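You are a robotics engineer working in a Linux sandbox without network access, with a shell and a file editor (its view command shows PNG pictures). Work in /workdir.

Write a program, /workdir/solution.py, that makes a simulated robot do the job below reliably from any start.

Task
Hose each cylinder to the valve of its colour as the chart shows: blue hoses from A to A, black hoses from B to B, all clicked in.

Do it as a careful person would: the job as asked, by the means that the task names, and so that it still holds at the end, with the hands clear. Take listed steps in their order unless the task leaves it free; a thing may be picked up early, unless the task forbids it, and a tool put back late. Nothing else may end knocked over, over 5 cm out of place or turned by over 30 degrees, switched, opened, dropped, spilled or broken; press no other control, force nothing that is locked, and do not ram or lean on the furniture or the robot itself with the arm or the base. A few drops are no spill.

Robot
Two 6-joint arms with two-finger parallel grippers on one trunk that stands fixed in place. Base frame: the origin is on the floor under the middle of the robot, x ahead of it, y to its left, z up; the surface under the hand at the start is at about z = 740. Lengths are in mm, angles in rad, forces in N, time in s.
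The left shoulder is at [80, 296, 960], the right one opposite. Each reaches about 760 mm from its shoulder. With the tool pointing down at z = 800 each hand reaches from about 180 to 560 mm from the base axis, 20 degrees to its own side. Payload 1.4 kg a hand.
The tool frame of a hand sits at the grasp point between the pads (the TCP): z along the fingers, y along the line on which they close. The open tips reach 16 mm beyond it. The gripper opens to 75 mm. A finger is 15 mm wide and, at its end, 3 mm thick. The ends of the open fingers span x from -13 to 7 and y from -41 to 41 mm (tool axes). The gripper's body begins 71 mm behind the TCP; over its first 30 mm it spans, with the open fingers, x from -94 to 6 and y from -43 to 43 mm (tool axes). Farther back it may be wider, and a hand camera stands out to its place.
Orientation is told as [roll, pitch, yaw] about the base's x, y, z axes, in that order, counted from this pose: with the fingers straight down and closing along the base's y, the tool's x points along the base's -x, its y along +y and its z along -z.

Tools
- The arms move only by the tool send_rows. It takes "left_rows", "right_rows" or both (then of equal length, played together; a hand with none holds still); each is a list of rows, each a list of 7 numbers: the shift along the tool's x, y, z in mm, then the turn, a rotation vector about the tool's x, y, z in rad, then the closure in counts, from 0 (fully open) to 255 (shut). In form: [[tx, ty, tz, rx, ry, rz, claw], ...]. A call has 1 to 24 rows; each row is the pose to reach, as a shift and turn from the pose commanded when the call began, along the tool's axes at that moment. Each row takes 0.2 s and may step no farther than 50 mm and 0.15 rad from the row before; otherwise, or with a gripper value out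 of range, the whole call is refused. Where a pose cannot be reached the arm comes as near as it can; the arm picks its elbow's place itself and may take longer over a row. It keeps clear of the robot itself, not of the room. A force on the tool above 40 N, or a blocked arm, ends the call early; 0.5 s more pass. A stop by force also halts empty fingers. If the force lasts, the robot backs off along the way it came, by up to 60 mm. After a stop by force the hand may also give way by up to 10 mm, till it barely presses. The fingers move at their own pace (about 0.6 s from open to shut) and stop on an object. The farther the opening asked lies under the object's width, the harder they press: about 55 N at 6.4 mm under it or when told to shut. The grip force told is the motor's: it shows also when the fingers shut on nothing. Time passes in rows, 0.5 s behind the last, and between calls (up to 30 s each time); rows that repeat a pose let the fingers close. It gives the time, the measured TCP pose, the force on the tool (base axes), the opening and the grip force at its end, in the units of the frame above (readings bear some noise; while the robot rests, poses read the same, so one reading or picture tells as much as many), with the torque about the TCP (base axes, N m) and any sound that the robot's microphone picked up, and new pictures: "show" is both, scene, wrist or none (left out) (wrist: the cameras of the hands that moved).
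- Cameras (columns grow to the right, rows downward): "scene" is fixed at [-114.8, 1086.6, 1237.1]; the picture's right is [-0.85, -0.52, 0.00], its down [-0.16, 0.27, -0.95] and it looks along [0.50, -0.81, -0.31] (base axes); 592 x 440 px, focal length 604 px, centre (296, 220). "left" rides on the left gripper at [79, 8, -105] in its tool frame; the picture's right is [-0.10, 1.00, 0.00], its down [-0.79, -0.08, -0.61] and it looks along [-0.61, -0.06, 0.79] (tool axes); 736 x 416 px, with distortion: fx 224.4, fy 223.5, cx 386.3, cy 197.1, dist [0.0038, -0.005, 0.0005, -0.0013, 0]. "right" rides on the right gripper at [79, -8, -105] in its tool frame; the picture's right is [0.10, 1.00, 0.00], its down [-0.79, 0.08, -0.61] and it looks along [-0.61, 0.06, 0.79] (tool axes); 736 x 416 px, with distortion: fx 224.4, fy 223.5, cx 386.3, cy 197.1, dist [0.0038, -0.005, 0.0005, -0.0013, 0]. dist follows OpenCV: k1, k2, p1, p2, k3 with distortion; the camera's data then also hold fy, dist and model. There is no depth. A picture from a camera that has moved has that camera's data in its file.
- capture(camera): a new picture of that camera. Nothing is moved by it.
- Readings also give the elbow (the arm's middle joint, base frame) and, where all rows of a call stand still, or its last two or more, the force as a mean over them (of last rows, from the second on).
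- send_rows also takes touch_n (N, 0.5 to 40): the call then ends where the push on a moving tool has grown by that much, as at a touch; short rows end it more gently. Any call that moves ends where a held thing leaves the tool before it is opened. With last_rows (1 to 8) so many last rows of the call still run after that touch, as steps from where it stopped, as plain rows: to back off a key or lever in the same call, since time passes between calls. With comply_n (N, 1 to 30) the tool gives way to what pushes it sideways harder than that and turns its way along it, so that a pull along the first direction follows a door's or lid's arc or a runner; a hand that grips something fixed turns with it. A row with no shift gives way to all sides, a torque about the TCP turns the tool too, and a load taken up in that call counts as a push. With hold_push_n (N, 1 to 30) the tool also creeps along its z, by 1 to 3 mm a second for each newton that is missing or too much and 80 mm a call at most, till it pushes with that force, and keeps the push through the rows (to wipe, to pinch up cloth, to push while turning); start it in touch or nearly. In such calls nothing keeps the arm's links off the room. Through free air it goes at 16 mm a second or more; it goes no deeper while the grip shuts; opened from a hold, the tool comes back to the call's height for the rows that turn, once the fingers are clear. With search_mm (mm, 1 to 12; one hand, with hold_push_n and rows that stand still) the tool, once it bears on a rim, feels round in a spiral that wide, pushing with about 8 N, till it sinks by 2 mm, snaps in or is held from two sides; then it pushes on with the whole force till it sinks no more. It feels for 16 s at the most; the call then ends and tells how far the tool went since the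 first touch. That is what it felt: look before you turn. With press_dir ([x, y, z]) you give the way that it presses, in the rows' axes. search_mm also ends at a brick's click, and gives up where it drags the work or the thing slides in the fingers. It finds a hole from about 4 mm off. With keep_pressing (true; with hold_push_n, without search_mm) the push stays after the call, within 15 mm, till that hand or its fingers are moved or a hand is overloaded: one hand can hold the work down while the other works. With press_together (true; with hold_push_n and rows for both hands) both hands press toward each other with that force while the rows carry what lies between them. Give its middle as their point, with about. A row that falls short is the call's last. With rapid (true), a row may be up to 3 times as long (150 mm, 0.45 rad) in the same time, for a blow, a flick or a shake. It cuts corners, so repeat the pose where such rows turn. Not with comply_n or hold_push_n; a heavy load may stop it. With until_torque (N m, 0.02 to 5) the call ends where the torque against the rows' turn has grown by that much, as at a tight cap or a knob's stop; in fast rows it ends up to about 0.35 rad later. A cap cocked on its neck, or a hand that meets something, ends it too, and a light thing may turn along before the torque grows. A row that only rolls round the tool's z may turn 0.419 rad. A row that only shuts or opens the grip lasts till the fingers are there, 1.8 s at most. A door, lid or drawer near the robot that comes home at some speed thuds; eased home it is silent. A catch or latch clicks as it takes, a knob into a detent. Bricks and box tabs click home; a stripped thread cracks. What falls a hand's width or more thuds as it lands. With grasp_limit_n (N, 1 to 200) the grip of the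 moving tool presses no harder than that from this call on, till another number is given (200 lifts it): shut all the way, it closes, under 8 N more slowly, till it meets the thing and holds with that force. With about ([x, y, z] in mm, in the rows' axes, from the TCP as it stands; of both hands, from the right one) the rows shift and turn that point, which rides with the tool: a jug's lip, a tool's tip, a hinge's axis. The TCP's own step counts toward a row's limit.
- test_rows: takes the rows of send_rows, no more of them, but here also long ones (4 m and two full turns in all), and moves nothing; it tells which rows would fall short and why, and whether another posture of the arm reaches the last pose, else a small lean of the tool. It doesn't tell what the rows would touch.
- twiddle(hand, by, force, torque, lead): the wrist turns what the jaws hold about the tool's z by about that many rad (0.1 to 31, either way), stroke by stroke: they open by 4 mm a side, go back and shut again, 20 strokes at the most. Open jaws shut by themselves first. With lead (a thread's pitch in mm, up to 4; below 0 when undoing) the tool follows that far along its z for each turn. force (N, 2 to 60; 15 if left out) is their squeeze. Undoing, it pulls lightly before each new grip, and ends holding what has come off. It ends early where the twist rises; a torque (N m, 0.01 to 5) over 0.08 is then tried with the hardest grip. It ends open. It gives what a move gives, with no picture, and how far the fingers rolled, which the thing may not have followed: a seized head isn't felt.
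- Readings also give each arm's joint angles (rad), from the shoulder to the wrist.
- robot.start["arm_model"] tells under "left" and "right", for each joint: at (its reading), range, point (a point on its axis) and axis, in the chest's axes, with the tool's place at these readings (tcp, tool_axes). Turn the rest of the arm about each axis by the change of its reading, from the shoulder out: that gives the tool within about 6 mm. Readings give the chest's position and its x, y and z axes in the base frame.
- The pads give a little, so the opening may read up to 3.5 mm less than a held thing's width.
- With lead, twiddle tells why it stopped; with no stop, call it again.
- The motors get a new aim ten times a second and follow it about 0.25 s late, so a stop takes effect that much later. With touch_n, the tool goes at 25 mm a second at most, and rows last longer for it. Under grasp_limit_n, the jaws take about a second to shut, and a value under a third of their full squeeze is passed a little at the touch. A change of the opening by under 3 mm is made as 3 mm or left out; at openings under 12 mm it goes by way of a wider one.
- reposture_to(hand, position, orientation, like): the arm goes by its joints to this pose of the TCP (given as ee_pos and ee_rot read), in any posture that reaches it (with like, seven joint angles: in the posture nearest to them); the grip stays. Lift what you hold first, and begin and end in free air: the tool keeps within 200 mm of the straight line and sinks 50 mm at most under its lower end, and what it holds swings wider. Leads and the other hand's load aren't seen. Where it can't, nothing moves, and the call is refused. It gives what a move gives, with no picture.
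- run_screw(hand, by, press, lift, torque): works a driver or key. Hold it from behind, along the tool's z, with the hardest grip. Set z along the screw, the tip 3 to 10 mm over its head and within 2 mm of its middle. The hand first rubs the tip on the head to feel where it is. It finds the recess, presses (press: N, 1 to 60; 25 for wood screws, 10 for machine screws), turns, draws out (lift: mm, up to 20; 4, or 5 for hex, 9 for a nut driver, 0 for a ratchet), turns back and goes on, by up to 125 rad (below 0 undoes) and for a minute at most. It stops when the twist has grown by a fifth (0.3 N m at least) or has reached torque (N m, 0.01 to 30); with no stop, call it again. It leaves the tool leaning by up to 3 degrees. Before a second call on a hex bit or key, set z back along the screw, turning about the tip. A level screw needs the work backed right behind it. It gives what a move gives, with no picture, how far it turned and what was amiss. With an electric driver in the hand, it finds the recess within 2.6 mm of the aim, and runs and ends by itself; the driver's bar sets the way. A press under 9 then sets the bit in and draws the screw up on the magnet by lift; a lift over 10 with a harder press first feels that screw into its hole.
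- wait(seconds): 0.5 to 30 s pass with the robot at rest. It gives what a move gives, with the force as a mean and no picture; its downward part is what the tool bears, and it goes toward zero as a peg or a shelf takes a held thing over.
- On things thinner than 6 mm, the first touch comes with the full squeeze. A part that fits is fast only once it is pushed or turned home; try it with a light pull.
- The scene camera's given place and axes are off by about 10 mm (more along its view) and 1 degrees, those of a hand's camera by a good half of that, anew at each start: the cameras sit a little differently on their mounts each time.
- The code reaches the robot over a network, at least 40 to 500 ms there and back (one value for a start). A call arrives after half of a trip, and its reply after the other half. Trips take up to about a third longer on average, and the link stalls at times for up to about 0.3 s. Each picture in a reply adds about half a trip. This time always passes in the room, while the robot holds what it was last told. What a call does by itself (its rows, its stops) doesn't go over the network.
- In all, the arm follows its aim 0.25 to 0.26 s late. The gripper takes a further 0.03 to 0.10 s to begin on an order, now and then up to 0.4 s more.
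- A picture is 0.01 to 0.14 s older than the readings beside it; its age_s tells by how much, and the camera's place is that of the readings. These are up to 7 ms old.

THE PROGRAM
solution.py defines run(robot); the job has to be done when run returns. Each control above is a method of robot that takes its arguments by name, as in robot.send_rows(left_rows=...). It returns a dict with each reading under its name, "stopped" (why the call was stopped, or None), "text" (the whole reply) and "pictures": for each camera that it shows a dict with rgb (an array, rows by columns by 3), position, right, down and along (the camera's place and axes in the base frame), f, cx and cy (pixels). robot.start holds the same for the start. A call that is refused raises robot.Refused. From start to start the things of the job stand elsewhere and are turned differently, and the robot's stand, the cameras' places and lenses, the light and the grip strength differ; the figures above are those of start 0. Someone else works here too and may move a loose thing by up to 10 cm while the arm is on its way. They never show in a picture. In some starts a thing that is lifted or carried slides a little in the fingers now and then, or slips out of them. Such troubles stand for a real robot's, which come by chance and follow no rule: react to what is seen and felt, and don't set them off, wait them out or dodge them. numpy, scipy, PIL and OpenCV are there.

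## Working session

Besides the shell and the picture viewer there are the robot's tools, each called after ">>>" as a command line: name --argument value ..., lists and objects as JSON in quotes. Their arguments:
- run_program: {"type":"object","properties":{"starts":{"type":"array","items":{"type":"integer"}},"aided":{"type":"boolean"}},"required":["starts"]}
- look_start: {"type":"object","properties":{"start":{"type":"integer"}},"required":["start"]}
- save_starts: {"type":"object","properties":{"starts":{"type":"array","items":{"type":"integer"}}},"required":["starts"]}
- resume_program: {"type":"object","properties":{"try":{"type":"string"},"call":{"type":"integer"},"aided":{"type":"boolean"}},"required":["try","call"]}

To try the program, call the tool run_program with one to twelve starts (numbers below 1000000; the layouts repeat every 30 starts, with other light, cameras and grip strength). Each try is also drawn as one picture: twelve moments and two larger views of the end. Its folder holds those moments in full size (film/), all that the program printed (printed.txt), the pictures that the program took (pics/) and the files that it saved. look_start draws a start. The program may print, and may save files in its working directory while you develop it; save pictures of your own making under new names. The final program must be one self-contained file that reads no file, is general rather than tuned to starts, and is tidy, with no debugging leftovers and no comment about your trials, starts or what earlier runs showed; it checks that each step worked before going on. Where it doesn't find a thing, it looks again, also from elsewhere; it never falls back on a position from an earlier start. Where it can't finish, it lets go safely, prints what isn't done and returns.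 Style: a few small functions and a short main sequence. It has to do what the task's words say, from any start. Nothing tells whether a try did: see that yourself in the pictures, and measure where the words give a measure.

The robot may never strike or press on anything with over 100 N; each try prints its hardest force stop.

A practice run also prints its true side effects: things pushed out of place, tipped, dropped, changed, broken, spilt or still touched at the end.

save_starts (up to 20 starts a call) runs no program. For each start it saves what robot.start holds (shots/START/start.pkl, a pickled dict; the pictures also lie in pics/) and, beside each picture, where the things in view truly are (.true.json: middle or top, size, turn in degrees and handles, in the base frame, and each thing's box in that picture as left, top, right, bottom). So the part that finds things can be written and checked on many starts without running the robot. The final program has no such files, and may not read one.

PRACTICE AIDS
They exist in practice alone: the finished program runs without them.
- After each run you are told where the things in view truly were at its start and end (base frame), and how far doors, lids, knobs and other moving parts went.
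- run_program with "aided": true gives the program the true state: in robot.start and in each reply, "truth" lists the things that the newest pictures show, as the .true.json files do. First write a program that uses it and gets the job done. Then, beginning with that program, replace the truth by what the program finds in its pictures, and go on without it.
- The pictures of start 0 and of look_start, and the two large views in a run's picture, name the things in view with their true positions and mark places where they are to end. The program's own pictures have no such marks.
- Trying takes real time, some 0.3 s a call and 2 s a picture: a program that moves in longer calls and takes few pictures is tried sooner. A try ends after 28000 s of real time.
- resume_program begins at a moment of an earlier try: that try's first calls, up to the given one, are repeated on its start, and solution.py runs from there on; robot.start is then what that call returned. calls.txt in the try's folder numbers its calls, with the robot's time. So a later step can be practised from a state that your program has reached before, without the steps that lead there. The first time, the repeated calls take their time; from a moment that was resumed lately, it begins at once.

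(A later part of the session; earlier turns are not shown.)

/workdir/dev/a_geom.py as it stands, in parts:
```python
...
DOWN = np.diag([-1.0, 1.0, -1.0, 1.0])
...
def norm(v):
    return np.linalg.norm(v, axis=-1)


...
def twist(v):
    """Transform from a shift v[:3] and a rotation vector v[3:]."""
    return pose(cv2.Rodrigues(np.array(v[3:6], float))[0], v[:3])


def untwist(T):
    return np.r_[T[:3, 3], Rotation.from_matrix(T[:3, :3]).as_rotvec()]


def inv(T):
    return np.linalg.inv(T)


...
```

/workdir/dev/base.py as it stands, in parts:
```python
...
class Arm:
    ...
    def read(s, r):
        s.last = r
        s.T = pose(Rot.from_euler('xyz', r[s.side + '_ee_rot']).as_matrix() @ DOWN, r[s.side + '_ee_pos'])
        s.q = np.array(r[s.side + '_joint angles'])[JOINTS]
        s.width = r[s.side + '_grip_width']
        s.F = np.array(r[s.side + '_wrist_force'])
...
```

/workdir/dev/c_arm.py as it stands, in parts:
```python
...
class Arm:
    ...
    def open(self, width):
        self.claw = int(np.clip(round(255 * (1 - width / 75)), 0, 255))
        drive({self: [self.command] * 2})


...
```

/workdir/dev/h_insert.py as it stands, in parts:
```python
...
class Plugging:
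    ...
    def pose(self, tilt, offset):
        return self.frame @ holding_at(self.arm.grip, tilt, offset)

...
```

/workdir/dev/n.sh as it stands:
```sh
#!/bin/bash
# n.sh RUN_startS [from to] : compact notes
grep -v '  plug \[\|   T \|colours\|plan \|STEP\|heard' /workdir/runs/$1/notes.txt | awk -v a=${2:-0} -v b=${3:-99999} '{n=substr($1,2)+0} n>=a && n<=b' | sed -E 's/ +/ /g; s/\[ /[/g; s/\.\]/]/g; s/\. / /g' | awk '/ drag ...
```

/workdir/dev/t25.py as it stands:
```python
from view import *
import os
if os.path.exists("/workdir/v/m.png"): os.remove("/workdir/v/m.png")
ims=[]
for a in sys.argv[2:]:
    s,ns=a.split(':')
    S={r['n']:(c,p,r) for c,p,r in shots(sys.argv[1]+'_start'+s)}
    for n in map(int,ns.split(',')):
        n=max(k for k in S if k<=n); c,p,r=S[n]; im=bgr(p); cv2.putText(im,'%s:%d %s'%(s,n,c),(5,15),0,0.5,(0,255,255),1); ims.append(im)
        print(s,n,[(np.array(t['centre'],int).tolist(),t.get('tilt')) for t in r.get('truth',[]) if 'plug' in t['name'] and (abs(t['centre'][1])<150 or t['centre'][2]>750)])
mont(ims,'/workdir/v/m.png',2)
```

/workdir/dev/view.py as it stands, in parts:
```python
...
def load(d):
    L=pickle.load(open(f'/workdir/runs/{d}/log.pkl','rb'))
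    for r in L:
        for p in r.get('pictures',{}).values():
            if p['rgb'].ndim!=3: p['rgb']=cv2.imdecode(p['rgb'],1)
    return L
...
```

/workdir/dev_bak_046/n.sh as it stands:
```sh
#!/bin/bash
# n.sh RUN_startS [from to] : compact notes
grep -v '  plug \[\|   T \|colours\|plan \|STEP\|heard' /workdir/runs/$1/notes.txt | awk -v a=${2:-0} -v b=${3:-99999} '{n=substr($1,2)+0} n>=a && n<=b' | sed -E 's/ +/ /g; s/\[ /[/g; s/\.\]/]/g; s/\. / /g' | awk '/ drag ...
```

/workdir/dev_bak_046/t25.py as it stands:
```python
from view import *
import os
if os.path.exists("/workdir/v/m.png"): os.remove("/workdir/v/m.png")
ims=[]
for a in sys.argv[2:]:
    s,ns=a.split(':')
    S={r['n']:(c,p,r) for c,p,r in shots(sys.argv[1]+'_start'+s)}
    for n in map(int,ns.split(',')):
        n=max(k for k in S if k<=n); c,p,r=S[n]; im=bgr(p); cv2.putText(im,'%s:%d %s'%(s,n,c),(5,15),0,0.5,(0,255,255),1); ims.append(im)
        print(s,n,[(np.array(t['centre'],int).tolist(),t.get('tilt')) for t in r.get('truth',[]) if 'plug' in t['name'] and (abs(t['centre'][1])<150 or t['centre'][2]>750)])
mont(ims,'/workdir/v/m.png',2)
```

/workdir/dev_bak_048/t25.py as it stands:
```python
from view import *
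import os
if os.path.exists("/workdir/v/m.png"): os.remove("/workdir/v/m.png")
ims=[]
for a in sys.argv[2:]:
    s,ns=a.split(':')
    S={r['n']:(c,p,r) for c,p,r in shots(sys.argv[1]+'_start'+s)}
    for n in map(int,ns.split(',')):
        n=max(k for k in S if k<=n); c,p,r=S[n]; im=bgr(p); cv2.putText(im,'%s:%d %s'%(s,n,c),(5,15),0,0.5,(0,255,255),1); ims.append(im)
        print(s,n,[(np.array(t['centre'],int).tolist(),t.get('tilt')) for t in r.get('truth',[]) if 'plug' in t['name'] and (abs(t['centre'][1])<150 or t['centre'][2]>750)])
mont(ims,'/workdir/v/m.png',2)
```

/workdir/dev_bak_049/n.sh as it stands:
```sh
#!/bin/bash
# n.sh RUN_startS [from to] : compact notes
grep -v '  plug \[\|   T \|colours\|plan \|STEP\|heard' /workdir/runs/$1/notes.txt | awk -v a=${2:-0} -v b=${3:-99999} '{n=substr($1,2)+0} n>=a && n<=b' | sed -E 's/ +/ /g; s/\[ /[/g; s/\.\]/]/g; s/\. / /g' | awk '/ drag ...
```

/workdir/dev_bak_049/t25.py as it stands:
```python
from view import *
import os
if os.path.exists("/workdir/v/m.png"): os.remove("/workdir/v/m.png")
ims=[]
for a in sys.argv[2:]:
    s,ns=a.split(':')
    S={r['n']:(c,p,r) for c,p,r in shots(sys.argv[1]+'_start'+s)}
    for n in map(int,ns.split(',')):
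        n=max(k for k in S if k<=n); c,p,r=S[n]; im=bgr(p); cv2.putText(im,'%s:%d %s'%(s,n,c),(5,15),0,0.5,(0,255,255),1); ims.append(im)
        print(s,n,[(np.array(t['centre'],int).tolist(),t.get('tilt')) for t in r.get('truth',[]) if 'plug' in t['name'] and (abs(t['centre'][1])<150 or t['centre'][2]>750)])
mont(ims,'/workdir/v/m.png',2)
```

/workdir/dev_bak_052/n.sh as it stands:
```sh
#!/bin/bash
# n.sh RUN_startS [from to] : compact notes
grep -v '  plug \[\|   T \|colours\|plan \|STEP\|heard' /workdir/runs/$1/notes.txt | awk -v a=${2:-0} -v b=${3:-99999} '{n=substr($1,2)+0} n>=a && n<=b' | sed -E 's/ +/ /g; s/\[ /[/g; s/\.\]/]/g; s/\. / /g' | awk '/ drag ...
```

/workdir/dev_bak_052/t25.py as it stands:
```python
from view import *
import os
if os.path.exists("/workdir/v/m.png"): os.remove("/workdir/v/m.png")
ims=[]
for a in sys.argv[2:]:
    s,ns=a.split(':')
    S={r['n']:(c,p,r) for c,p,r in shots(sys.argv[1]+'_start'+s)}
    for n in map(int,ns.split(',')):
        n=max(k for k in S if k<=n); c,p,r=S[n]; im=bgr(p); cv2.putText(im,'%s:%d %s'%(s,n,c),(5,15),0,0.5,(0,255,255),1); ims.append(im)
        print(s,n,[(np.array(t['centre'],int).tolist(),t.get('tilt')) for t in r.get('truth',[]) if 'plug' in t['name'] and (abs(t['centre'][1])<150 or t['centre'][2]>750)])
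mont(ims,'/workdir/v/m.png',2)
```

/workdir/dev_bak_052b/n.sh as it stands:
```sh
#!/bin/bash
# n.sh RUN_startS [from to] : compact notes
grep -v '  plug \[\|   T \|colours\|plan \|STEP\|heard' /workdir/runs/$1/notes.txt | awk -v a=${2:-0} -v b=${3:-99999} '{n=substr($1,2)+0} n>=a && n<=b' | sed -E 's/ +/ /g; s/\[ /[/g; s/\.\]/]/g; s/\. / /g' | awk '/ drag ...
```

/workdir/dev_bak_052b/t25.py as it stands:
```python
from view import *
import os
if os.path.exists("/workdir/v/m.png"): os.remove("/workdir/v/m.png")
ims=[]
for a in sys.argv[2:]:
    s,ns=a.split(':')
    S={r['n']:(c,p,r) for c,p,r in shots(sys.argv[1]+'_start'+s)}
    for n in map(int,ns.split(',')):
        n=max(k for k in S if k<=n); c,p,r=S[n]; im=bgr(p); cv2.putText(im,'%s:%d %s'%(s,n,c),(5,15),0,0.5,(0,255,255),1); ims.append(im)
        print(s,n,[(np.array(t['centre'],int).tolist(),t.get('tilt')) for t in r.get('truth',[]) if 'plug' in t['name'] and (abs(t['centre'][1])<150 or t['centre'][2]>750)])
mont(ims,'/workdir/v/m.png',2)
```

```bash
cd /workdir/dev; f(){ awk -v a=$2 -v b=$3 '{n=substr($1,2)+0} n>=a && n<=b' /workdir/runs/053_start$1/notes.txt | grep "\] \(land\|drag\|pulse\|take\|top\|  >>\)" | sed -E 's/ +/ /g; s/\[ /[/g; s/\.\]/]/g; s/\. / /g; s/ \]/]/g' | cut -c1-520; }; f 120 760 880; echo; f 124 690 800; echo; f 127 700 770
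```

```text
[770 1064s] land right [5.6 10.5 5.4] [6.6 6.3 5.7] [8.5 4.3 5.1] [9.4 1.9 4.4] [-0.02 0 -0.01 -0.02 -0.04 -0.01] q0.57[0.8 -0.4] 13.3 1 
[789 1077s] >> stopped in row 2 (right hand): the arm was blocked; the commanded pose is now the measured one
[791 1080s] >> stopped in row 6 (right hand): the arm was blocked; the commanded pose is now the measured one
[795 1084s] >> stopped in row 3 (right hand): the arm was blocked; the commanded pose is now the measured one
[797 1086s] >> stopped in row 6 (right hand): the arm was blocked; the commanded pose is now the measured one
[799 1089s] >> stopped in row 6 (right hand): the arm was blocked; the commanded pose is now the measured one
[801 1091s] >> stopped in row 7 (right hand): the arm was blocked; the commanded pose is now the measured one
[804 1094s] drag right 59 hole -2.9 [9.4 0.1 0.4] 3.5:[8.4 -0 0.8] 4.0:[7.9 -0.1 1.1] 4.5:[7.5 -0.1 1.2] 5.0:[7.1 -0.1 1.2] 5.5:[6.2 -0.3 1.2] 6.0:[4.4 -0.7 1.3] 6.0:[3.8 -0.8 1.3] 6.5:[2.2 -0.8 1.6] 6.5:[1.8 -0.8 1.7] 7.0:[9.1 3.2 6.3]? 7.5:[1.4 1.9 5.1]? 7.5:[-4.5 -0.5 -0.2] 7.5:[0.3 3 3.4]? 8.0:[0.4 2.6 4.2]? 8.5:[0.3 2.4 4.4]? 9.0:[0.9 6.8 5.4]? 9.5:[-27.1 -70.8 -7.5] press 6.0 side -1.9 upright 8.1
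[817 1112s] land right [1.9 -30.7 0.3] [5.7 -20.6 2.5] [8 -14.1 3.1] [8.5 4.2 4.1] [0.02 -0.02 -0.01 -0.07 0.08 -0.01] q0.44[0.5 -0.2] 13.3 1 
[841 1133s] drag right 59 hole -1.8 [6.8 -1 -0.1] 4.0:[5.3 -1.3 0.4] 4.0:[4.7 -1.1 0.5] 4.5:[4 -0.1 0.7] 5.0:[3.7 -0.1 0.9] 5.5:[3.6 -0.1 0.9] 6.0:[3.2 -0.1 1.1] 6.5:[2.3 -0.7 1.2] 7.0:[-3.5 1.6 0.6] 7.0:[-5.1 -1.1 -0.4] 7.0:[-5 -1.1 -0.8] 7.5:[-5.1 -1 -0.7] press 8.0 side 1.1 upright 1.5
[852 1146s] land right [30 25.9 26.5] [19.7 11.4 15.8] [11.5 3.2 6.6] [-0.01 0.01 0 -0.01 0.02 -0.01] q0.36[0.2 -0.7] 12.1 0 PORT NOT SEEN
[861 1154s] >> stopped in row 2 (right hand): the arm was blocked; the commanded pose is now the measured one
[867 1160s] >> stopped in row 4 (right hand): the arm was blocked; the commanded pose is now the measured one
[869 1162s] >> stopped in row 7 (right hand): the arm was blocked; the commanded pose is now the measured one
[872 1164s] drag right 59 hole -5.0 [11 2.3 1.5] 3.8:[8.1 10.6 0.2] 3.8:[7.8 10.7 0.2] 4.2:[7.8 10.6 0.1] 4.8:[7.4 10.3 0.1] 5.2:[16.8 18.5 7.4]? 5.8:[0.1 5.8 0.1] 5.8:[-4.1 0.2 -1] 5.8:[7.2 8.6 6.2]? 6.2:[1.7 9.3 7.3]? 6.2:[-12.9 -3 0.3] press 7.0 side -2.5 upright 1.3

[695 1145s] land right [5.8 3.7 2.3] [7.8 2.3 2.2] [7.9 0.8 3.6] [6.9 0.1 4.8] [-0.01 -0.02 -0.01 -0.03 -0.01 -0] q0.58[-1.2 -0.1] 13.3 2 
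[711 1164s] drag right 59 hole -2.8 [9.2 -2 0.3] 3.5:[6 -2 0.6] 3.5:[4.4 -1.8 0.8] 3.5:[2.8 -1.7 0.6] 3.5:[2.3 -1.6 0.7] 4.0:[-2.3 -0.3 0.3] 4.0:[-2.8 -0.4 0.5] 4.5:[-3.1 -0.4 0.5] press 6.0 side 0.6 upright 2.4
[720 1178s] land right [12.5 -4 11.4] [14 -0.6 9.6] [-0 -0.01 -0 -0.03 -0.01 0] q0.50[-2 -0.2] 12.1 2 
[740 1201s] drag right 59 hole 1.0 [11.1 2.3 -1.3] 4.0:[9.5 2 -0.3] 4.0:[9.3 2 -0.3] 4.5:[9.3 1.9 -0.4] 5.0:[8.8 1.8 -0.3] 5.5:[6.1 -0 -0.2] 5.5:[3.3 -0.3 -0] 5.5:[0.5 -0.1 -1.1] 5.5:[0.4 -0.2 -1.3] 6.0:[0.1 -0.2 -1.2] press 8.0 side -1.3 upright 2.2
[751 1218s] land right [15.3 0.2 11.2] [14.3 -1.4 8.8] [12.5 1.4 7.7] [-0 -0 -0 -0.02 0 0] q0.55[-2 -0.2] 12.1 1 
[769 1239s] drag right 59 hole 1.7 [9.6 3.5 -1.5] 3.8:[5.9 2.9 -0.5] 3.8:[6.2 2.9 -0.7] 4.2:[6.1 2.9 -0.7] 4.8:[5.8 2.7 -0.6] 5.2:[5.4 2.6 -0.5] 5.8:[0.6 -0.3 -1.4] 5.8:[0.8 -0.1 -1.8] 6.2:[0.9 -0.1 -1.9] press 7.0 side -0.9 upright 2.4
[776 1251s] land right [11 -1.3 7.2] [-0 -0 -0 -0.02 0 0] q0.49[-2 -0.2] 12.1 2 

[720 1322s] >> stopped in row 2 (right hand): the arm was blocked; the commanded pose is now the measured one
[724 1328s] >> stopped in row 3 (right hand): the arm was blocked; the commanded pose is now the measured one
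[728 1333s] >> stopped in row 5 (right hand): the arm was blocked; the commanded pose is now the measured one
[731 1336s] drag right 59 hole -3.7 [10.1 1.1 0.7] 3.5:[9.8 1.2 0.7] 4.0:[9.6 1.2 0.7] 4.5:[9.4 1.1 0.7] 5.0:[9.1 0.9 0.6] 5.5:[8.3 0.5 0.7] 6.0:[7.9 0.2 0.7] 6.5:[6.9 -0.6 0.7] 7.0:[4.4 -0.7 0.6] 7.0:[2.9 -0.5 0.6] 7.0:[2.2 -0.5 0.8] 7.5:[9.7 2.1 5.2]? 8.0:[-3.7 -0.5 -0.2] 8.0:[4.7 3.1 4.2]? 8.5:[-5.8 -2.3 0.4] 8.5:[-4.3 3.2 3.8]? 8.5:[-21.7 -32.2 1.2]? press 6.0 side -2.0 upright 0.2
[744 1356s] land right [-1.2 -6.7 3.2] [5.8 1.7 3.5] [7.4 2.6 3.2] [10.1 2.2 4.4] [0.01 -0 -0.01 -0.06 0.02 -0] q0.56[1.3 -0.5] 11.9 4 
[755 1368s] >> stopped in row 2 (right hand): the arm was blocked; the commanded pose is now the measured one
[759 1373s] >> stopped in row 3 (right hand): the arm was blocked; the commanded pose is now the measured one
[766 1384s] drag right 59 hole -3.3 [5.6 0.1 0.5] 4.0:[4.5 0.3 -0.1] 4.5:[3.4 0.2 -0.1] 5.0:[2.8 0.2 -0.1] 5.5:[2.5 0.2 0.3] 6.0:[2.6 0.2 0.5] 6.5:[7.7 2.2 3.1]? 7.0:[-0.6 -0.8 0.3] 7.0:[0.8 2.3 1]? 7.5:[-3.7 -0.3 -1.4] 7.5:[-3.8 0 -1.7] press 8.0 side -1.3 upright 4.7
```

```bash
cd /workdir/dev; cat > t89.py <<'E'
from view import *
import glob,re,sys
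G={'dbg':dbg,'keep':keep}
for f in 'a_geom b_kin c_arm'.split(): exec(open(f+'.py').read(),G)
globals().update(G)
def P(r,s): return pose(Rotation.from_euler('xyz',r[s+'_ee_rot']).as_matrix(),r[s+'_ee_pos'])@DOWN
for s in sys.argv[2:]:
    L=load('%s_start%s'%(sys.argv[1],s)); cmd={k:P(L[0],k) for k in('left','right')}; ok=[]; last={k:cmd[k] for k in cmd}
    for r in L:
        if r.get('call')!='send_rows': continue
        for k in cmd:
            rows=r['kw'].get(k+'_rows')
            if rows:
                c=cmd[k]@twist(rows[-1]); e=untwist(inv(P(r,k))@c); cmd[k]=c
                if r['stopped']:
                    e0=untwist(inv(last[k])@c); print(s,r['n'],k,len(rows),r['stopped'][:20],'cmd-lastread %.1f mm %.3f'%(norm(e0[:3]),norm(e0[3:])),'cmd-read %.1f %.3f'%(norm(e[:3]),norm(e[3:])),e0.round(2))
                else: ok.append((norm(e[:3]),norm(e[3:]),r['n']))
        for k in cmd:
            last[k]=P(r,k)
            if r['stopped'] or ('out of reach' in r['text'] and r['kw'].get(k+'_rows')): cmd[k]=P(r,k)
    ok=np.array(ok); print('not stopped, largest mm',ok[np.argsort(-ok[:,0])[:4]].round(2).tolist(),'rad',ok[np.argsort(-ok[:,1])[:3]].round(2).tolist())
E
python3 t89.py 053 123 127 | cut -c1-230
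```

```text
123 644 left 2 stopped in row 2 (le cmd-lastread 95.6 mm 0.323 cmd-read 105.1 0.363 [ 90.58 -27.76 -12.71   0.08   0.3   -0.07]
123 1075 left 2 stopped in row 2 (le cmd-lastread 90.0 mm 0.288 cmd-read 99.6 0.331 [ 89.4    0.61 -10.05  -0.02   0.28  -0.04]
123 1079 left 4 stopped in row 4 (le cmd-lastread 102.7 mm 0.306 cmd-read 112.0 0.376 [100.01 -19.93 -12.1    0.06   0.3   -0.06]
123 1081 left 7 stopped in row 7 (le cmd-lastread 106.6 mm 0.400 cmd-read 108.9 0.395 [103.96  10.29 -21.2   -0.07   0.39  -0.04]
not stopped, largest mm [[90.52, 0.31, 1077.0], [90.01, 0.31, 642.0], [84.8, 0.29, 640.0], [83.35, 0.28, 1083.0]] rad [[90.52, 0.31, 1077.0], [90.01, 0.31, 642.0], [84.8, 0.29, 640.0]]
127 720 right 2 stopped in row 2 (ri cmd-lastread 89.2 mm 0.313 cmd-read 96.6 0.344 [ 87.38  11.05 -13.8   -0.01   0.3    0.08]
127 724 right 3 stopped in row 3 (ri cmd-lastread 94.9 mm 0.285 cmd-read 101.9 0.349 [ 93.56  10.85 -11.58  -0.03   0.27   0.07]
127 728 right 5 stopped in row 5 (ri cmd-lastread 93.6 mm 0.307 cmd-read 93.9 0.328 [ 87.69  30.97 -10.9   -0.11   0.27   0.09]
127 755 right 2 stopped in row 2 (ri cmd-lastread 76.0 mm 0.260 cmd-read 80.8 0.282 [74.91 10.85 -6.46 -0.02  0.25  0.06]
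127 759 right 3 stopped in row 3 (ri cmd-lastread 83.9 mm 0.270 cmd-read 83.9 0.288 [80.66 22.13 -6.61 -0.07  0.25  0.08]
127 784 right 11 stopped in row 7 (ri cmd-lastread 36.7 mm 0.137 cmd-read 36.7 0.140 [35.21 10.18 -2.45 -0.02  0.12  0.06]
not stopped, largest mm [[83.65, 0.3, 718.0], [83.64, 0.3, 716.0], [82.25, 0.29, 714.0], [81.32, 0.28, 763.0]] rad [[9.05, 0.39, 430.0], [8.68, 0.37, 554.0], [8.72, 0.35, 464.0]]
```

```bash
cd /workdir/dev; python3 t25.py 053 120:759,785 124:686,709 123:640,832 >/dev/null
```

```text
(no output)
```

View /workdir/v/m.png

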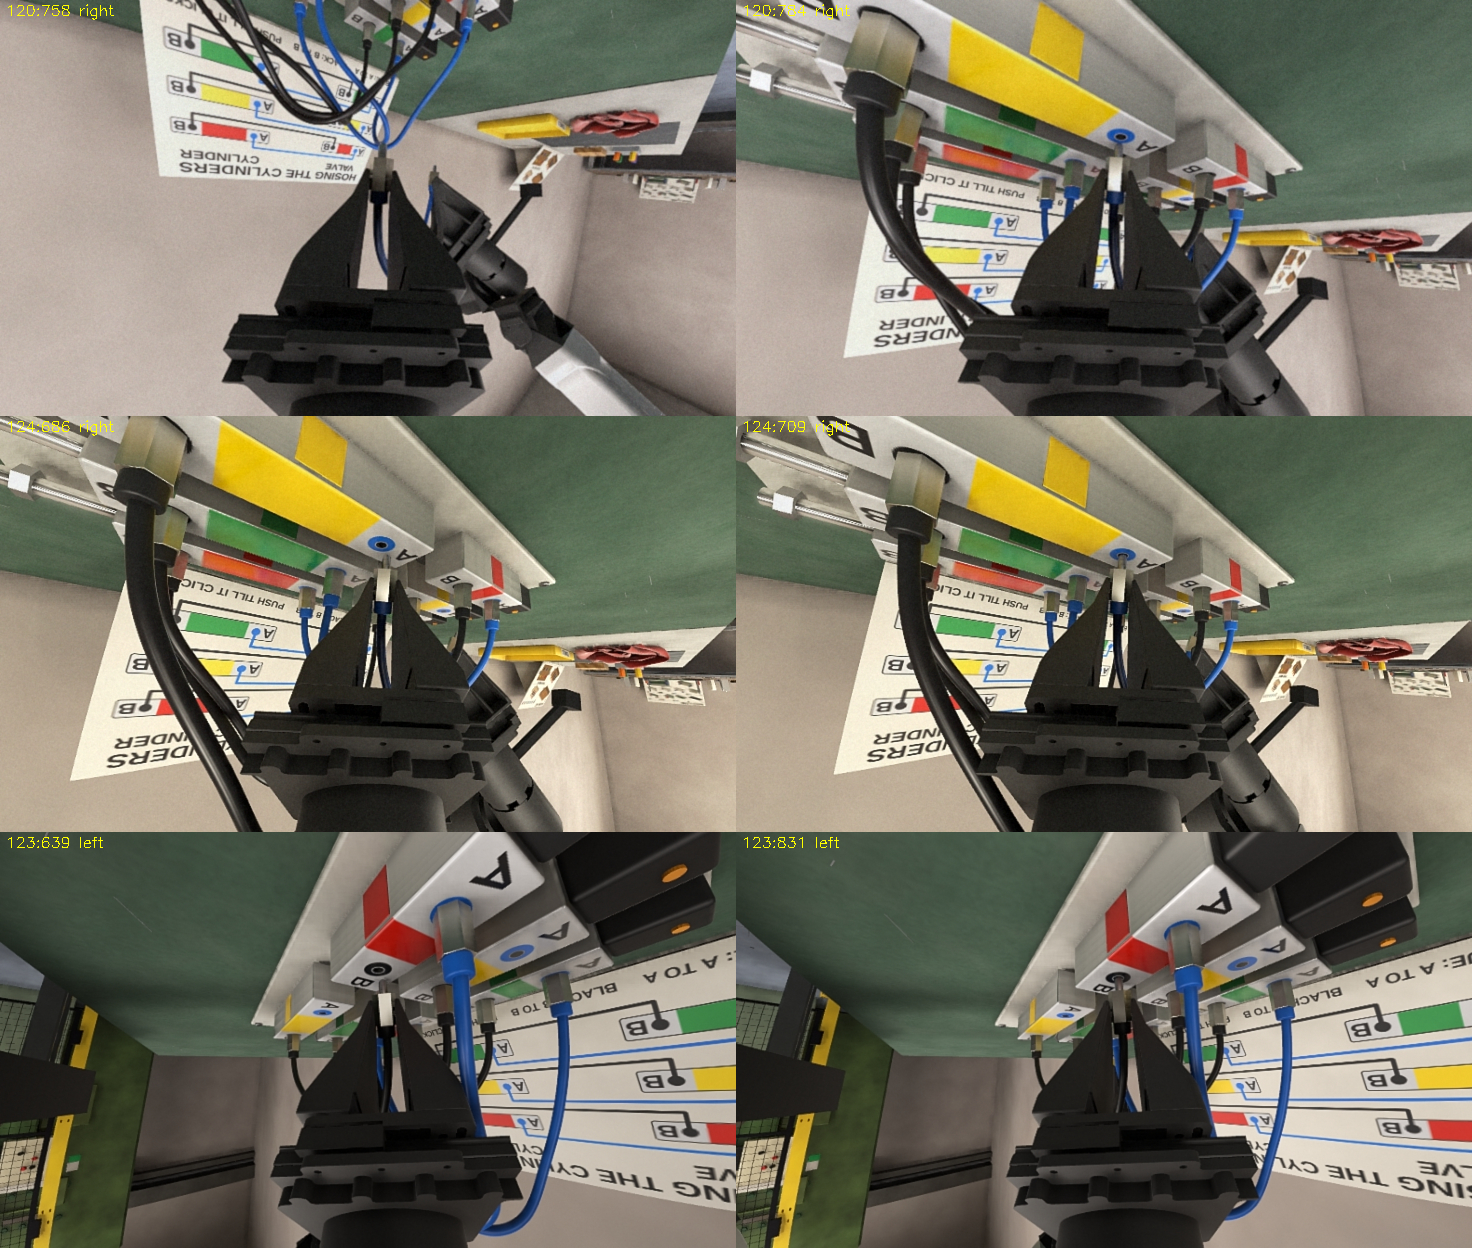

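```bash
cd /workdir/dev; W=150 ./n.sh 053_start92 520 564 | grep -v "pulse\|land\|drag"; W=150 ./n.sh 053_start124 855 905 | grep "held\|withdraw\|crept"; grep "withdraw" /workdir/runs/053_start{133,137,130}/notes.txt | cut -d/ -f4- | cut -c1-80
```

```text
[536 795s] held right [13, 25]
[536 795s] withdraw right 11/0
[547 804s] held right [19, 32]
[547 804s] withdraw right 30/0
[556 811s] crept right [17, 15, 13, 13, 14, 17, 18]
[564 818s] DONE (4, 2) True
[871 1363s] crept right [4, 7, 19]
[873 1366s] held right [22]
[873 1366s] withdraw right 11/0
[877 1368s] held right [23]
[879 1370s] held right [22]
[879 1370s] withdraw right 23/0
[883 1373s] held right [25]
[885 1376s] held right [22]
[885 1376s] withdraw right 47/0
[889 1379s] held right [27]
[891 1381s] held right [23]
[891 1381s] withdraw right 70/0
[895 1384s] held right [29]
[897 1386s] held right [23]
[897 1386s] withdraw right 70/50
[901 1389s] held right [27]
[903 1391s] held right [22]
[903 1391s] withdraw right 70/-50
053_start133/notes.txt:[485 733s] withdraw right 11/0
053_start133/notes.txt:[495 741s] withdraw right 27/0
053_start133/notes.txt:[501 746s] withdraw right 55/0
053_start137/notes.txt:[479 756s] withdraw right 11/0
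053_start137/notes.txt:[488 764s] withdraw right 28/0
053_start130/notes.txt:[525 756s] withdraw right 11/0
```

```bash
cd /workdir/dev; wc -l a_geom.py b_kin.py c_arm.py d_plate.py e_plugs.py f_fetch.py g_take.py h_insert.py i_main.py x_help.py z_dev.py model.py; cat all.sh; ls /workdir | head -80
```

```text
  147 a_geom.py
   47 b_kin.py
  212 c_arm.py
  226 d_plate.py
  141 e_plugs.py
  230 f_fetch.py
   95 g_take.py
  280 h_insert.py
   94 i_main.py
   12 x_help.py
   35 z_dev.py
    1 model.py
 1520 total
#!/bin/bash
cd /workdir/dev; ./build.sh a_geom.py b_kin.py c_arm.py d_plate.py e_plugs.py f_fetch.py g_take.py h_insert.py i_main.py x_help.py "$@"
__pycache__
dev
dev_bak_046
dev_bak_048
dev_bak_049
dev_bak_052
dev_bak_052b
mont.py
pics
runs
shots
solution.py
start0
v
```

```bash
cd /workdir/dev; cat a_geom.py b_kin.py c_arm.py
```

```text
import re
from itertools import permutations

import cv2
import numpy as np
from scipy.spatial.transform import Rotation

UP = np.array([0.0, 0.0, 1.0])
DOWN = np.diag([-1.0, 1.0, -1.0, 1.0])


# ---------------------------------------------------------------- geometry

def unit(v):
    v = np.asarray(v, float)
    return v / np.maximum(np.linalg.norm(v, axis=-1, keepdims=True), 1e-9)


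def norm(v):
    return np.linalg.norm(v, axis=-1)


def wrap(angle):
    return (angle + np.pi) % (2 * np.pi) - np.pi


def pose(R=np.eye(3), p=(0, 0, 0)):
    """Homogeneous transform(s) from rotation matrices and positions."""
    R, p = np.asarray(R, float), np.asarray(p, float)
    T = np.zeros(np.broadcast_shapes(R.shape[:-2], p.shape[:-1]) + (4, 4))
    T[..., :3, :3], T[..., :3, 3], T[..., 3, 3] = R, p, 1
    return T


def shift(*p):
    return pose(p=p if len(p) == 3 else p[0])


def turn(axis, angle):
    """Rotation(s) about the x, y or z axis (0, 1, 2)."""
    angle = np.asarray(angle, float)
    T = pose(p=np.zeros(angle.shape + (3,)))
    i, j = (axis + 1) % 3, (axis + 2) % 3
    T[..., i, i] = T[..., j, j] = np.cos(angle)
    T[..., j, i], T[..., i, j] = np.sin(angle), -np.sin(angle)
    return T


def twist(v):
    """Transform from a shift v[:3] and a rotation vector v[3:]."""
    return pose(cv2.Rodrigues(np.array(v[3:6], float))[0], v[:3])


def untwist(T):
    return np.r_[T[:3, 3], Rotation.from_matrix(T[:3, :3]).as_rotvec()]


def inv(T):
    return np.linalg.inv(T)


def apply(T, points):
    return np.asarray(points, float) @ np.swapaxes(T[..., :3, :3], -1, -2) + (
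        T[..., None, :3, 3] if T.ndim > 2 else T[:3, 3])


def aim(p, yaw=0.0, lean=0.0):
    """Tool at p, its camera behind it as seen along yaw, the fingers leaning forward by lean."""
    return shift(p) @ turn(2, yaw) @ turn(1, -np.asarray(lean)) @ DOWN


def between(A, B, step=40.0, angle=0.12):
    """Poses on the straight way from A (left out) to B."""
    d = untwist(inv(A) @ B)
    n = int(max(norm(d[:3]) / step, norm(d[3:]) / angle)) + 1
    return [A @ twist(d * k / n) for k in range(1, n + 1)]


def choices(*values):
    """All combinations of the values, as one array for each."""
    return [g.ravel() for g in np.meshgrid(*values)]


def fit(residual, x, rounds=6, soft=2.0, eps=1e-4):
    """Robust Gauss-Newton; the residuals are in standard deviations."""
    x = np.array(x, float)
    for _ in range(rounds):
        r = residual(x)
        J = np.stack([(residual(x + eps * e) - r) / eps for e in np.eye(len(x))], 1)
        w = np.ones(len(r))
        for _ in range(4):
            d = np.linalg.lstsq(J * w[:, None], -r * w, rcond=None)[0]
            w = (1 + ((r + J @ d) / soft) ** 2) ** -0.5
        x += d
        if np.abs(J @ d).max() < 0.02:
            break
    return x


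class View:
    """A picture and the pose T of its camera."""

    def __init__(self, picture, T):
        self.rgb, self.T = picture["rgb"].astype(np.float32), T
        self.K = np.array([[picture["f"], 0, picture["cx"] - 0.5],
                           [0, picture.get("fy", picture["f"]), picture["cy"] - 0.5], [0, 0, 1]])
        self.dist = np.array(picture.get("dist", np.zeros(5)), float)
        self.size = np.array(self.rgb.shape[1::-1])

    def pixel(self, c):
        """Pixels of points given in the camera's axes."""
        x, y = np.moveaxis(c[..., :2] / np.maximum(c[..., 2:], 1e-3), -1, 0)
        r2 = np.minimum(x * x + y * y, 5.0)
        k1, k2, p1, p2, k3 = self.dist
        g = 1 + r2 * (k1 + r2 * (k2 + r2 * k3))
        u = x * g + 2 * p1 * x * y + p2 * (r2 + 2 * x * x)
        v = y * g + 2 * p2 * x * y + p1 * (r2 + 2 * y * y)
        return np.stack([u, v], -1) * np.diag(self.K)[:2] + self.K[:2, 2]

    def project(self, points, T=None):
        return self.pixel(apply(inv(self.T if T is None else T), points))

    def inside(self, px, rim=0):
        return ((px >= rim) & (px <= self.size - 1 - rim)).all(-1)

    def rays(self, px):
        n = cv2.undistortPoints(np.array(px, float).reshape(-1, 1, 2), self.K, self.dist)[:, 0]
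        return unit(np.c_[n, np.ones(len(n))] @ self.T[:3, :3].T)

    def hit(self, px, z):
        d = self.rays(px)
        return self.T[:3, 3] + d * (z - self.T[2, 3]) / d[:, 2:]

    def sample(self, points, image=None):
        return sample(self.rgb if image is None else image, self.project(points))


def blur(image, sigma):
    return cv2.GaussianBlur(image, (0, 0), sigma)


def sample(image, px):
    """Bilinear values of an image at an array of pixels; zero outside it."""
    flat = np.clip(px, -9, 9999).reshape(-1, 2).astype(np.float32)
    grid = np.resize(flat, (-(-len(flat) // 1024), 1024, 2))
    out = cv2.remap(image, grid, None, cv2.INTER_LINEAR).reshape((-1,) + image.shape[2:])
    return out[:len(flat)].reshape(px.shape[:-1] + image.shape[2:])


# ---------------------------------------------------------------- kinematics

SHOULDER_OUT, UPPER_ARM, FOREARM, WRIST = 20.0, 264.0, 252.24, 74.0
FLANGE = shift(-44.0, 0, -166.3) @ DOWN
STIFFNESS = np.array([80, 80, 80, 10, 10, 10]) * 1000.0  # of the joints, N mm per rad
LIMITS = np.array([[-2.5, 2.5], [-1.53, 2.05], [-1.5, 1.24], [-2.86, 0.2], [-1.53, 1.53], [-2.05, 2.05]])


def frames(base, q):
    """Frames at the shoulder, the elbow, the two wrist joints and the tool."""
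    q = np.moveaxis(np.asarray(q, float), -1, 0)
    shoulder = shift(base) @ turn(2, q[0]) @ shift(SHOULDER_OUT, 0, 0) @ turn(1, q[1])
    elbow = shoulder @ shift(0, 0, UPPER_ARM) @ turn(1, q[2])
    wrist = elbow @ shift(FOREARM, 0, 0) @ turn(1, q[3])
    hand = wrist @ shift(0, 0, -WRIST) @ turn(0, q[4]) @ turn(2, q[5])
    return shoulder, elbow, wrist, hand, hand @ FLANGE


def joints(base, T):
    """Joint angles for tool pose(s); the farther out of reach, the more the elbow comes out beyond its limit."""
    hand = shift(-base) @ T @ inv(FLANGE)
    heading = np.arctan2(hand[..., 1, 3], hand[..., 0, 3])
    M = turn(2, -heading) @ hand
    pitch = np.arctan2(M[..., 0, 2], M[..., 2, 2])
    r = M[..., 0, 3] - SHOULDER_OUT + WRIST * np.sin(pitch)
    z = M[..., 2, 3] + WRIST * np.cos(pitch)
    stretch = (r * r + z * z - UPPER_ARM ** 2 - FOREARM ** 2) / (2 * UPPER_ARM * FOREARM)
    bend = np.arccos(np.clip(stretch, -1, 1))
    lift = np.arctan2(r, z) - np.arctan2(FOREARM * np.sin(bend), UPPER_ARM + FOREARM * np.cos(bend))
    elbow = bend - np.pi / 2
    return np.stack([heading, lift, elbow - 2 * np.maximum(stretch - 1, 0), pitch - lift - elbow,
                     -np.arcsin(np.clip(M[..., 1, 2], -1, 1)), np.arctan2(M[..., 1, 0], M[..., 1, 1])], -1)


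def shaken(q, strokes):
    """Joint angles that swing about q, less and less, and end there: that shakes the friction out.

    A straight arm would read the swings as a great force, so it swings less."""
    swings = np.linspace(0.010, 0.003, strokes) * (-1) ** np.arange(strokes)
    return q + np.r_[swings, 0][:, None] * np.clip((q[2] + np.pi / 2) / 0.6, 0.3, 1)


def slack(q):
    """How far the joint nearest to a limit is from it."""
    return np.minimum(q - LIMITS[:, 0], LIMITS[:, 1] - q).min(-1)


# Balls (x, y, z, radius) that cover an arm, in the frames of the elbow, the wrist and the tool.
ELBOW_BALLS = np.array([[115, 0, 0, 48], [185, 0, 0, 48]])
WRIST_BALLS = np.array([[0, 0, 0, 48], [0, 0, -70, 35], [36, 0, -70, 35], [73, 0, -70, 35]])
TOOL_BALLS = np.array([[-44, 0, -166, 35], [-44, 0, -120, 38], [-75, 30, -85, 20], [-75, -30, -85, 20],
                       [-15, 30, -85, 20], [-15, -30, -85, 20], [-85, 40, -62, 8], [-85, -40, -62, 8],
                       [-20, 0, -35, 26], [0, 0, 0, 14], [45, 0, -122, 10], [90, 0, -116, 18]])
RADII = np.r_[ELBOW_BALLS, WRIST_BALLS, TOOL_BALLS][:, 3]


class Box:
    """An obstacle between two corners, which are given in the frame T."""

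    def __init__(self, low, high, T=np.eye(4)):
        self.low, self.high, self.into = low, high, inv(T)

    def gap(self, points):
        c = apply(self.into, points)
        return norm(c - np.clip(c, self.low, self.high))


TRUNK = [Box([-500, -500, 700], [155, 500, 910]), Box([20, 250, 900], [125, 345, 1010]), Box([20, -345, 900], [125, -250, 1010])]


class Mishap(Exception):
    """A step did not work."""


class Arm:
    """One arm; poses are true ones, as far as the calibration knows them."""

    def __init__(self, robot, side):
        self.robot, self.side, self.other = robot, side, None
        self.sign = 1 if side == "left" else -1
        self.base = np.array(robot.start["arm_model"][side]["point"][0]) * [1, 1, 0] + robot.start["chest position"]
        self.error = np.zeros(12)  # six joint offsets, then the camera's shift and turn on its mount
        self.claw, self.grip, self.doubts = 0, None, 0
        self.note(robot.start)
        self.command = self.read
        picture = robot.start["pictures"][side]
        axes = Rotation.from_matrix(np.transpose([picture[k] for k in ("right", "down", "along")]))
        self.mount = inv(self.read) @ pose(axes.as_matrix(), picture["position"])

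    def note(self, reply):
        self.reply = reply
        axes = Rotation.from_euler("xyz", reply[self.side + "_ee_rot"]).as_matrix()
        self.read = pose(axes, reply[self.side + "_ee_pos"]) @ DOWN
        self.q = joints(self.base, self.read)
        self.width = reply[self.side + "_grip_width"]
        self.force = np.array(reply[self.side + "_wrist_force"])

    def tool_at(self, q, error=None):
        error = self.error if error is None else error
        return frames(self.base, q + error[:6])[-1]

    def eye(self, error=None):
        """The camera's pose in the tool frame."""
        return twist((self.error if error is None else error)[6:]) @ self.mount

    @property
    def tool(self):
        return self.tool_at(self.q)

    def joints_for(self, T):
        return joints(self.base, T) - self.error[:6]

    def as_read(self, T):
        return frames(self.base, np.clip(self.joints_for(T), *LIMITS.T))[-1]

    def aims(self, T, tip, force):
        """What the soft joints have to be told so that they hold pose(s) T while the tip exerts a force."""
        q = self.joints_for(T)
        work = (self.tool_at(q[..., None, :] + 1e-4 * np.eye(7, 6)) @ tip)[..., :3, 3] @ force
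        return q + (work[..., :6] - work[..., 6:]) / 1e-4 / STIFFNESS

    def heading(self, p):
        return np.arctan2(p[1] - self.base[1], p[0] - self.base[0])

    def balls(self, T):
        elbow, wrist = frames(self.base, np.clip(joints(self.base, T), *LIMITS.T))[1:3]
        return np.concatenate([apply(elbow, ELBOW_BALLS[:, :3]), apply(wrist, WRIST_BALLS[:, :3]), apply(T, TOOL_BALLS[:, :3])], -2)

    def room(self, T, boxes=(), other=None):
        """Millimetres left at pose(s) T to the other arm, the trunk and the boxes; a joint limit counts alike."""
        mine, theirs = self.balls(T), self.other.balls(self.other.tool if other is None else other)
        gaps = [(norm(mine[..., None, :] - theirs) - RADII).min(-1)]
        gaps += [box.gap(mine) for box in (*TRUNK, *boxes)]
        return np.minimum((np.min(gaps, 0) - RADII).min(-1), 200 * slack(self.joints_for(T)))

    def view(self):
        return View(self.robot.capture(camera=self.side)["pictures"][self.side], self.tool @ self.eye())

    def line(self, *goals, step=40.0, angle=0.12):
        poses = [self.command]
        for T in goals:
            poses += between(poses[-1], self.as_read(T), step, angle)
        return poses[1:] + poses[-1:]

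    def move(self, *goals, step=40.0):
        """Straight moves through the goals."""
        drive({self: self.line(*goals, step=step)})

    def arc(self, stops):
        """Poses through the stops along which all joints turn evenly."""
        q = np.clip(self.joints_for(np.array(stops)), *LIMITS.T)
        return self.tool_at(np.concatenate([np.linspace(a, b, int(abs(b - a).max() * 150) + 2) for a, b in zip(q, q[1:])]))

    def recall(self):
        """A stop leaves the commanded pose in doubt; in free air, with the friction shaken out, it is what the arm reads."""
        drive({self: [*frames(self.base, shaken(joints(self.base, self.command), 6))[-1], self.command]})
        dbg('  recall', self.side, untwist(inv(self.command) @ self.read) * [1, 1, 1, 57, 57, 57])
        self.command, self.doubts = self.read, self.doubts - 1

    def travel(self, goal, boxes, step=35.0):
        """Goes to a far pose, over the top where the direct way has too little room."""
        if self.doubts:
            self.recall()
        start, best = self.tool, None
        enough = min(25, *self.room(np.array([start, goal]), boxes) - 3)
        for a, b in ((0, 0), (50, 0), (0, 50), (50, 50), (110, 50), (50, 110), (110, 110), (170, 110), (110, 170)):
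            path = self.arc([start, shift(0, 0, a) @ start, shift(0, 0, b) @ goal, goal])
            room = min(self.room(path[::4], boxes).min(), enough)
            if best is None or room > best[0]:
                best = room, path
        if best[0] < enough: dbg('TIGHT travel', self.side, best[0], enough)
        poses = [self.command]
        for T in self.as_read(best[1]):
            d = untwist(inv(poses[-1]) @ T)
            if norm(d[:3]) > step or norm(d[3:]) > step / 300:
                poses.append(T)
        drive({self: poses[1:] + [self.as_read(goal)] * 2})

    def best_of(self, poses, cost, boxes, least=10):
        """Index of the cheapest pose that has room, or None; each row of poses has to have room as a whole."""
        room = self.room(poses, boxes).reshape(len(poses), -1).min(1)
        cost = np.where(room > least, cost - np.minimum(room, least + 25), np.inf)
        return cost.argmin() if np.isfinite(cost.min()) else None

    def near(self, T, boxes, least=15):
        """The pose nearest to T that has room."""
        x, y, z, lean, roll = choices(*[(0, -30, 30, -60, 60, -100, 100)] * 2, (0, -25, 25, -50, 50), (0, -0.2, 0.2), (0, -0.2, 0.2))
        poses = shift(np.c_[x, y, z]) @ T @ turn(1, lean) @ turn(0, roll)
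        best = self.best_of(poses, 2 * norm(np.c_[x, y, z, 200 * lean, 250 * roll]), boxes, least)
        if best is None:
            raise Mishap("the " + self.side + " hand has no room where it has to go")
        return poses[best]

    def settle(self, goal, within=0.7, tries=4):
        """Takes out what the soft joints leave between the goal and the tool."""
        for _ in range(tries):
            miss = untwist(inv(self.tool) @ goal)
            if norm(miss[:3]) < within and norm(miss[3:]) < 0.02:
                break
            target = self.command @ twist(miss)
            drive({self: [target] * 2})

    def creep(self, goal):
        """Goes in short steps; where something holds the hand back, it gives way again. Tells whether it got there."""
        steps = len(between(self.command, self.as_read(goal), 13, 0.13))
        way = np.linspace(joints(self.base, self.command), joints(self.base, self.as_read(goal)), steps + 1)
        poses = frames(self.base, way)[-1]
        lags = [] #dbg
        for last, T in zip(poses, poses[1:]):
            drive({self: [T]})
            lags.append(round(norm((self.read - T)[:3, 3]))) #dbg
            if norm((self.read - T)[:3, 3]) > 20:
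                drive({self: [last]})
                dbg('  held', self.side, lags)
                return False
        if max(lags) > 11: dbg('  crept', self.side, lags)
        return True

    def open(self, width):
        self.claw = int(np.clip(round(255 * (1 - width / 75)), 0, 255))
        drive({self: [self.command] * 2})


def drive(plan, pressing=False):
    """Plays each arm's poses, as the readings count them."""
    plan = {arm: [T for A, B in zip([arm.command, *poses], poses) for T in between(A, B, 48, 0.145)]
            for arm, poses in plan.items()}
    length, arm = max(map(len, plan.values())), next(iter(plan))
    robot, both = arm.robot, (arm, arm.other)
    for start in range(0, length, 24):
        part = {arm: [poses[k * len(poses) // length] for k in range(start, min(start + 24, length))]
                for arm, poses in plan.items()}
        rows = {arm.side + "_rows": [[*map(float, untwist(inv(arm.command) @ T)), arm.claw] for T in poses]
                for arm, poses in part.items()}
        try:
            reply = robot.send_rows(**rows)
        except robot.Refused as refusal:
            raise Mishap("a move was refused: " + str(refusal))
        cut = reply["stopped"] or "out of reach" in reply["text"]
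        for arm in both:
            arm.note(reply)
            if arm in part or reply["stopped"]:
                arm.command, arm.doubts = (arm.read, 3) if cut else (part[arm][-1], arm.doubts)
        for arm in both:
            if arm.grip and arm.width < 9:
                arm.grip = None
                raise Mishap("a plug slipped out of the " + arm.side + " hand")
        if reply["stopped"] and not pressing:
            raise Mishap("a move was stopped: " + reply["stopped"])
        if cut:
            return


def make_arms(robot):
    left, right = Arm(robot, "left"), Arm(robot, "right")
    left.other, right.other = right, left
    return left, right
```

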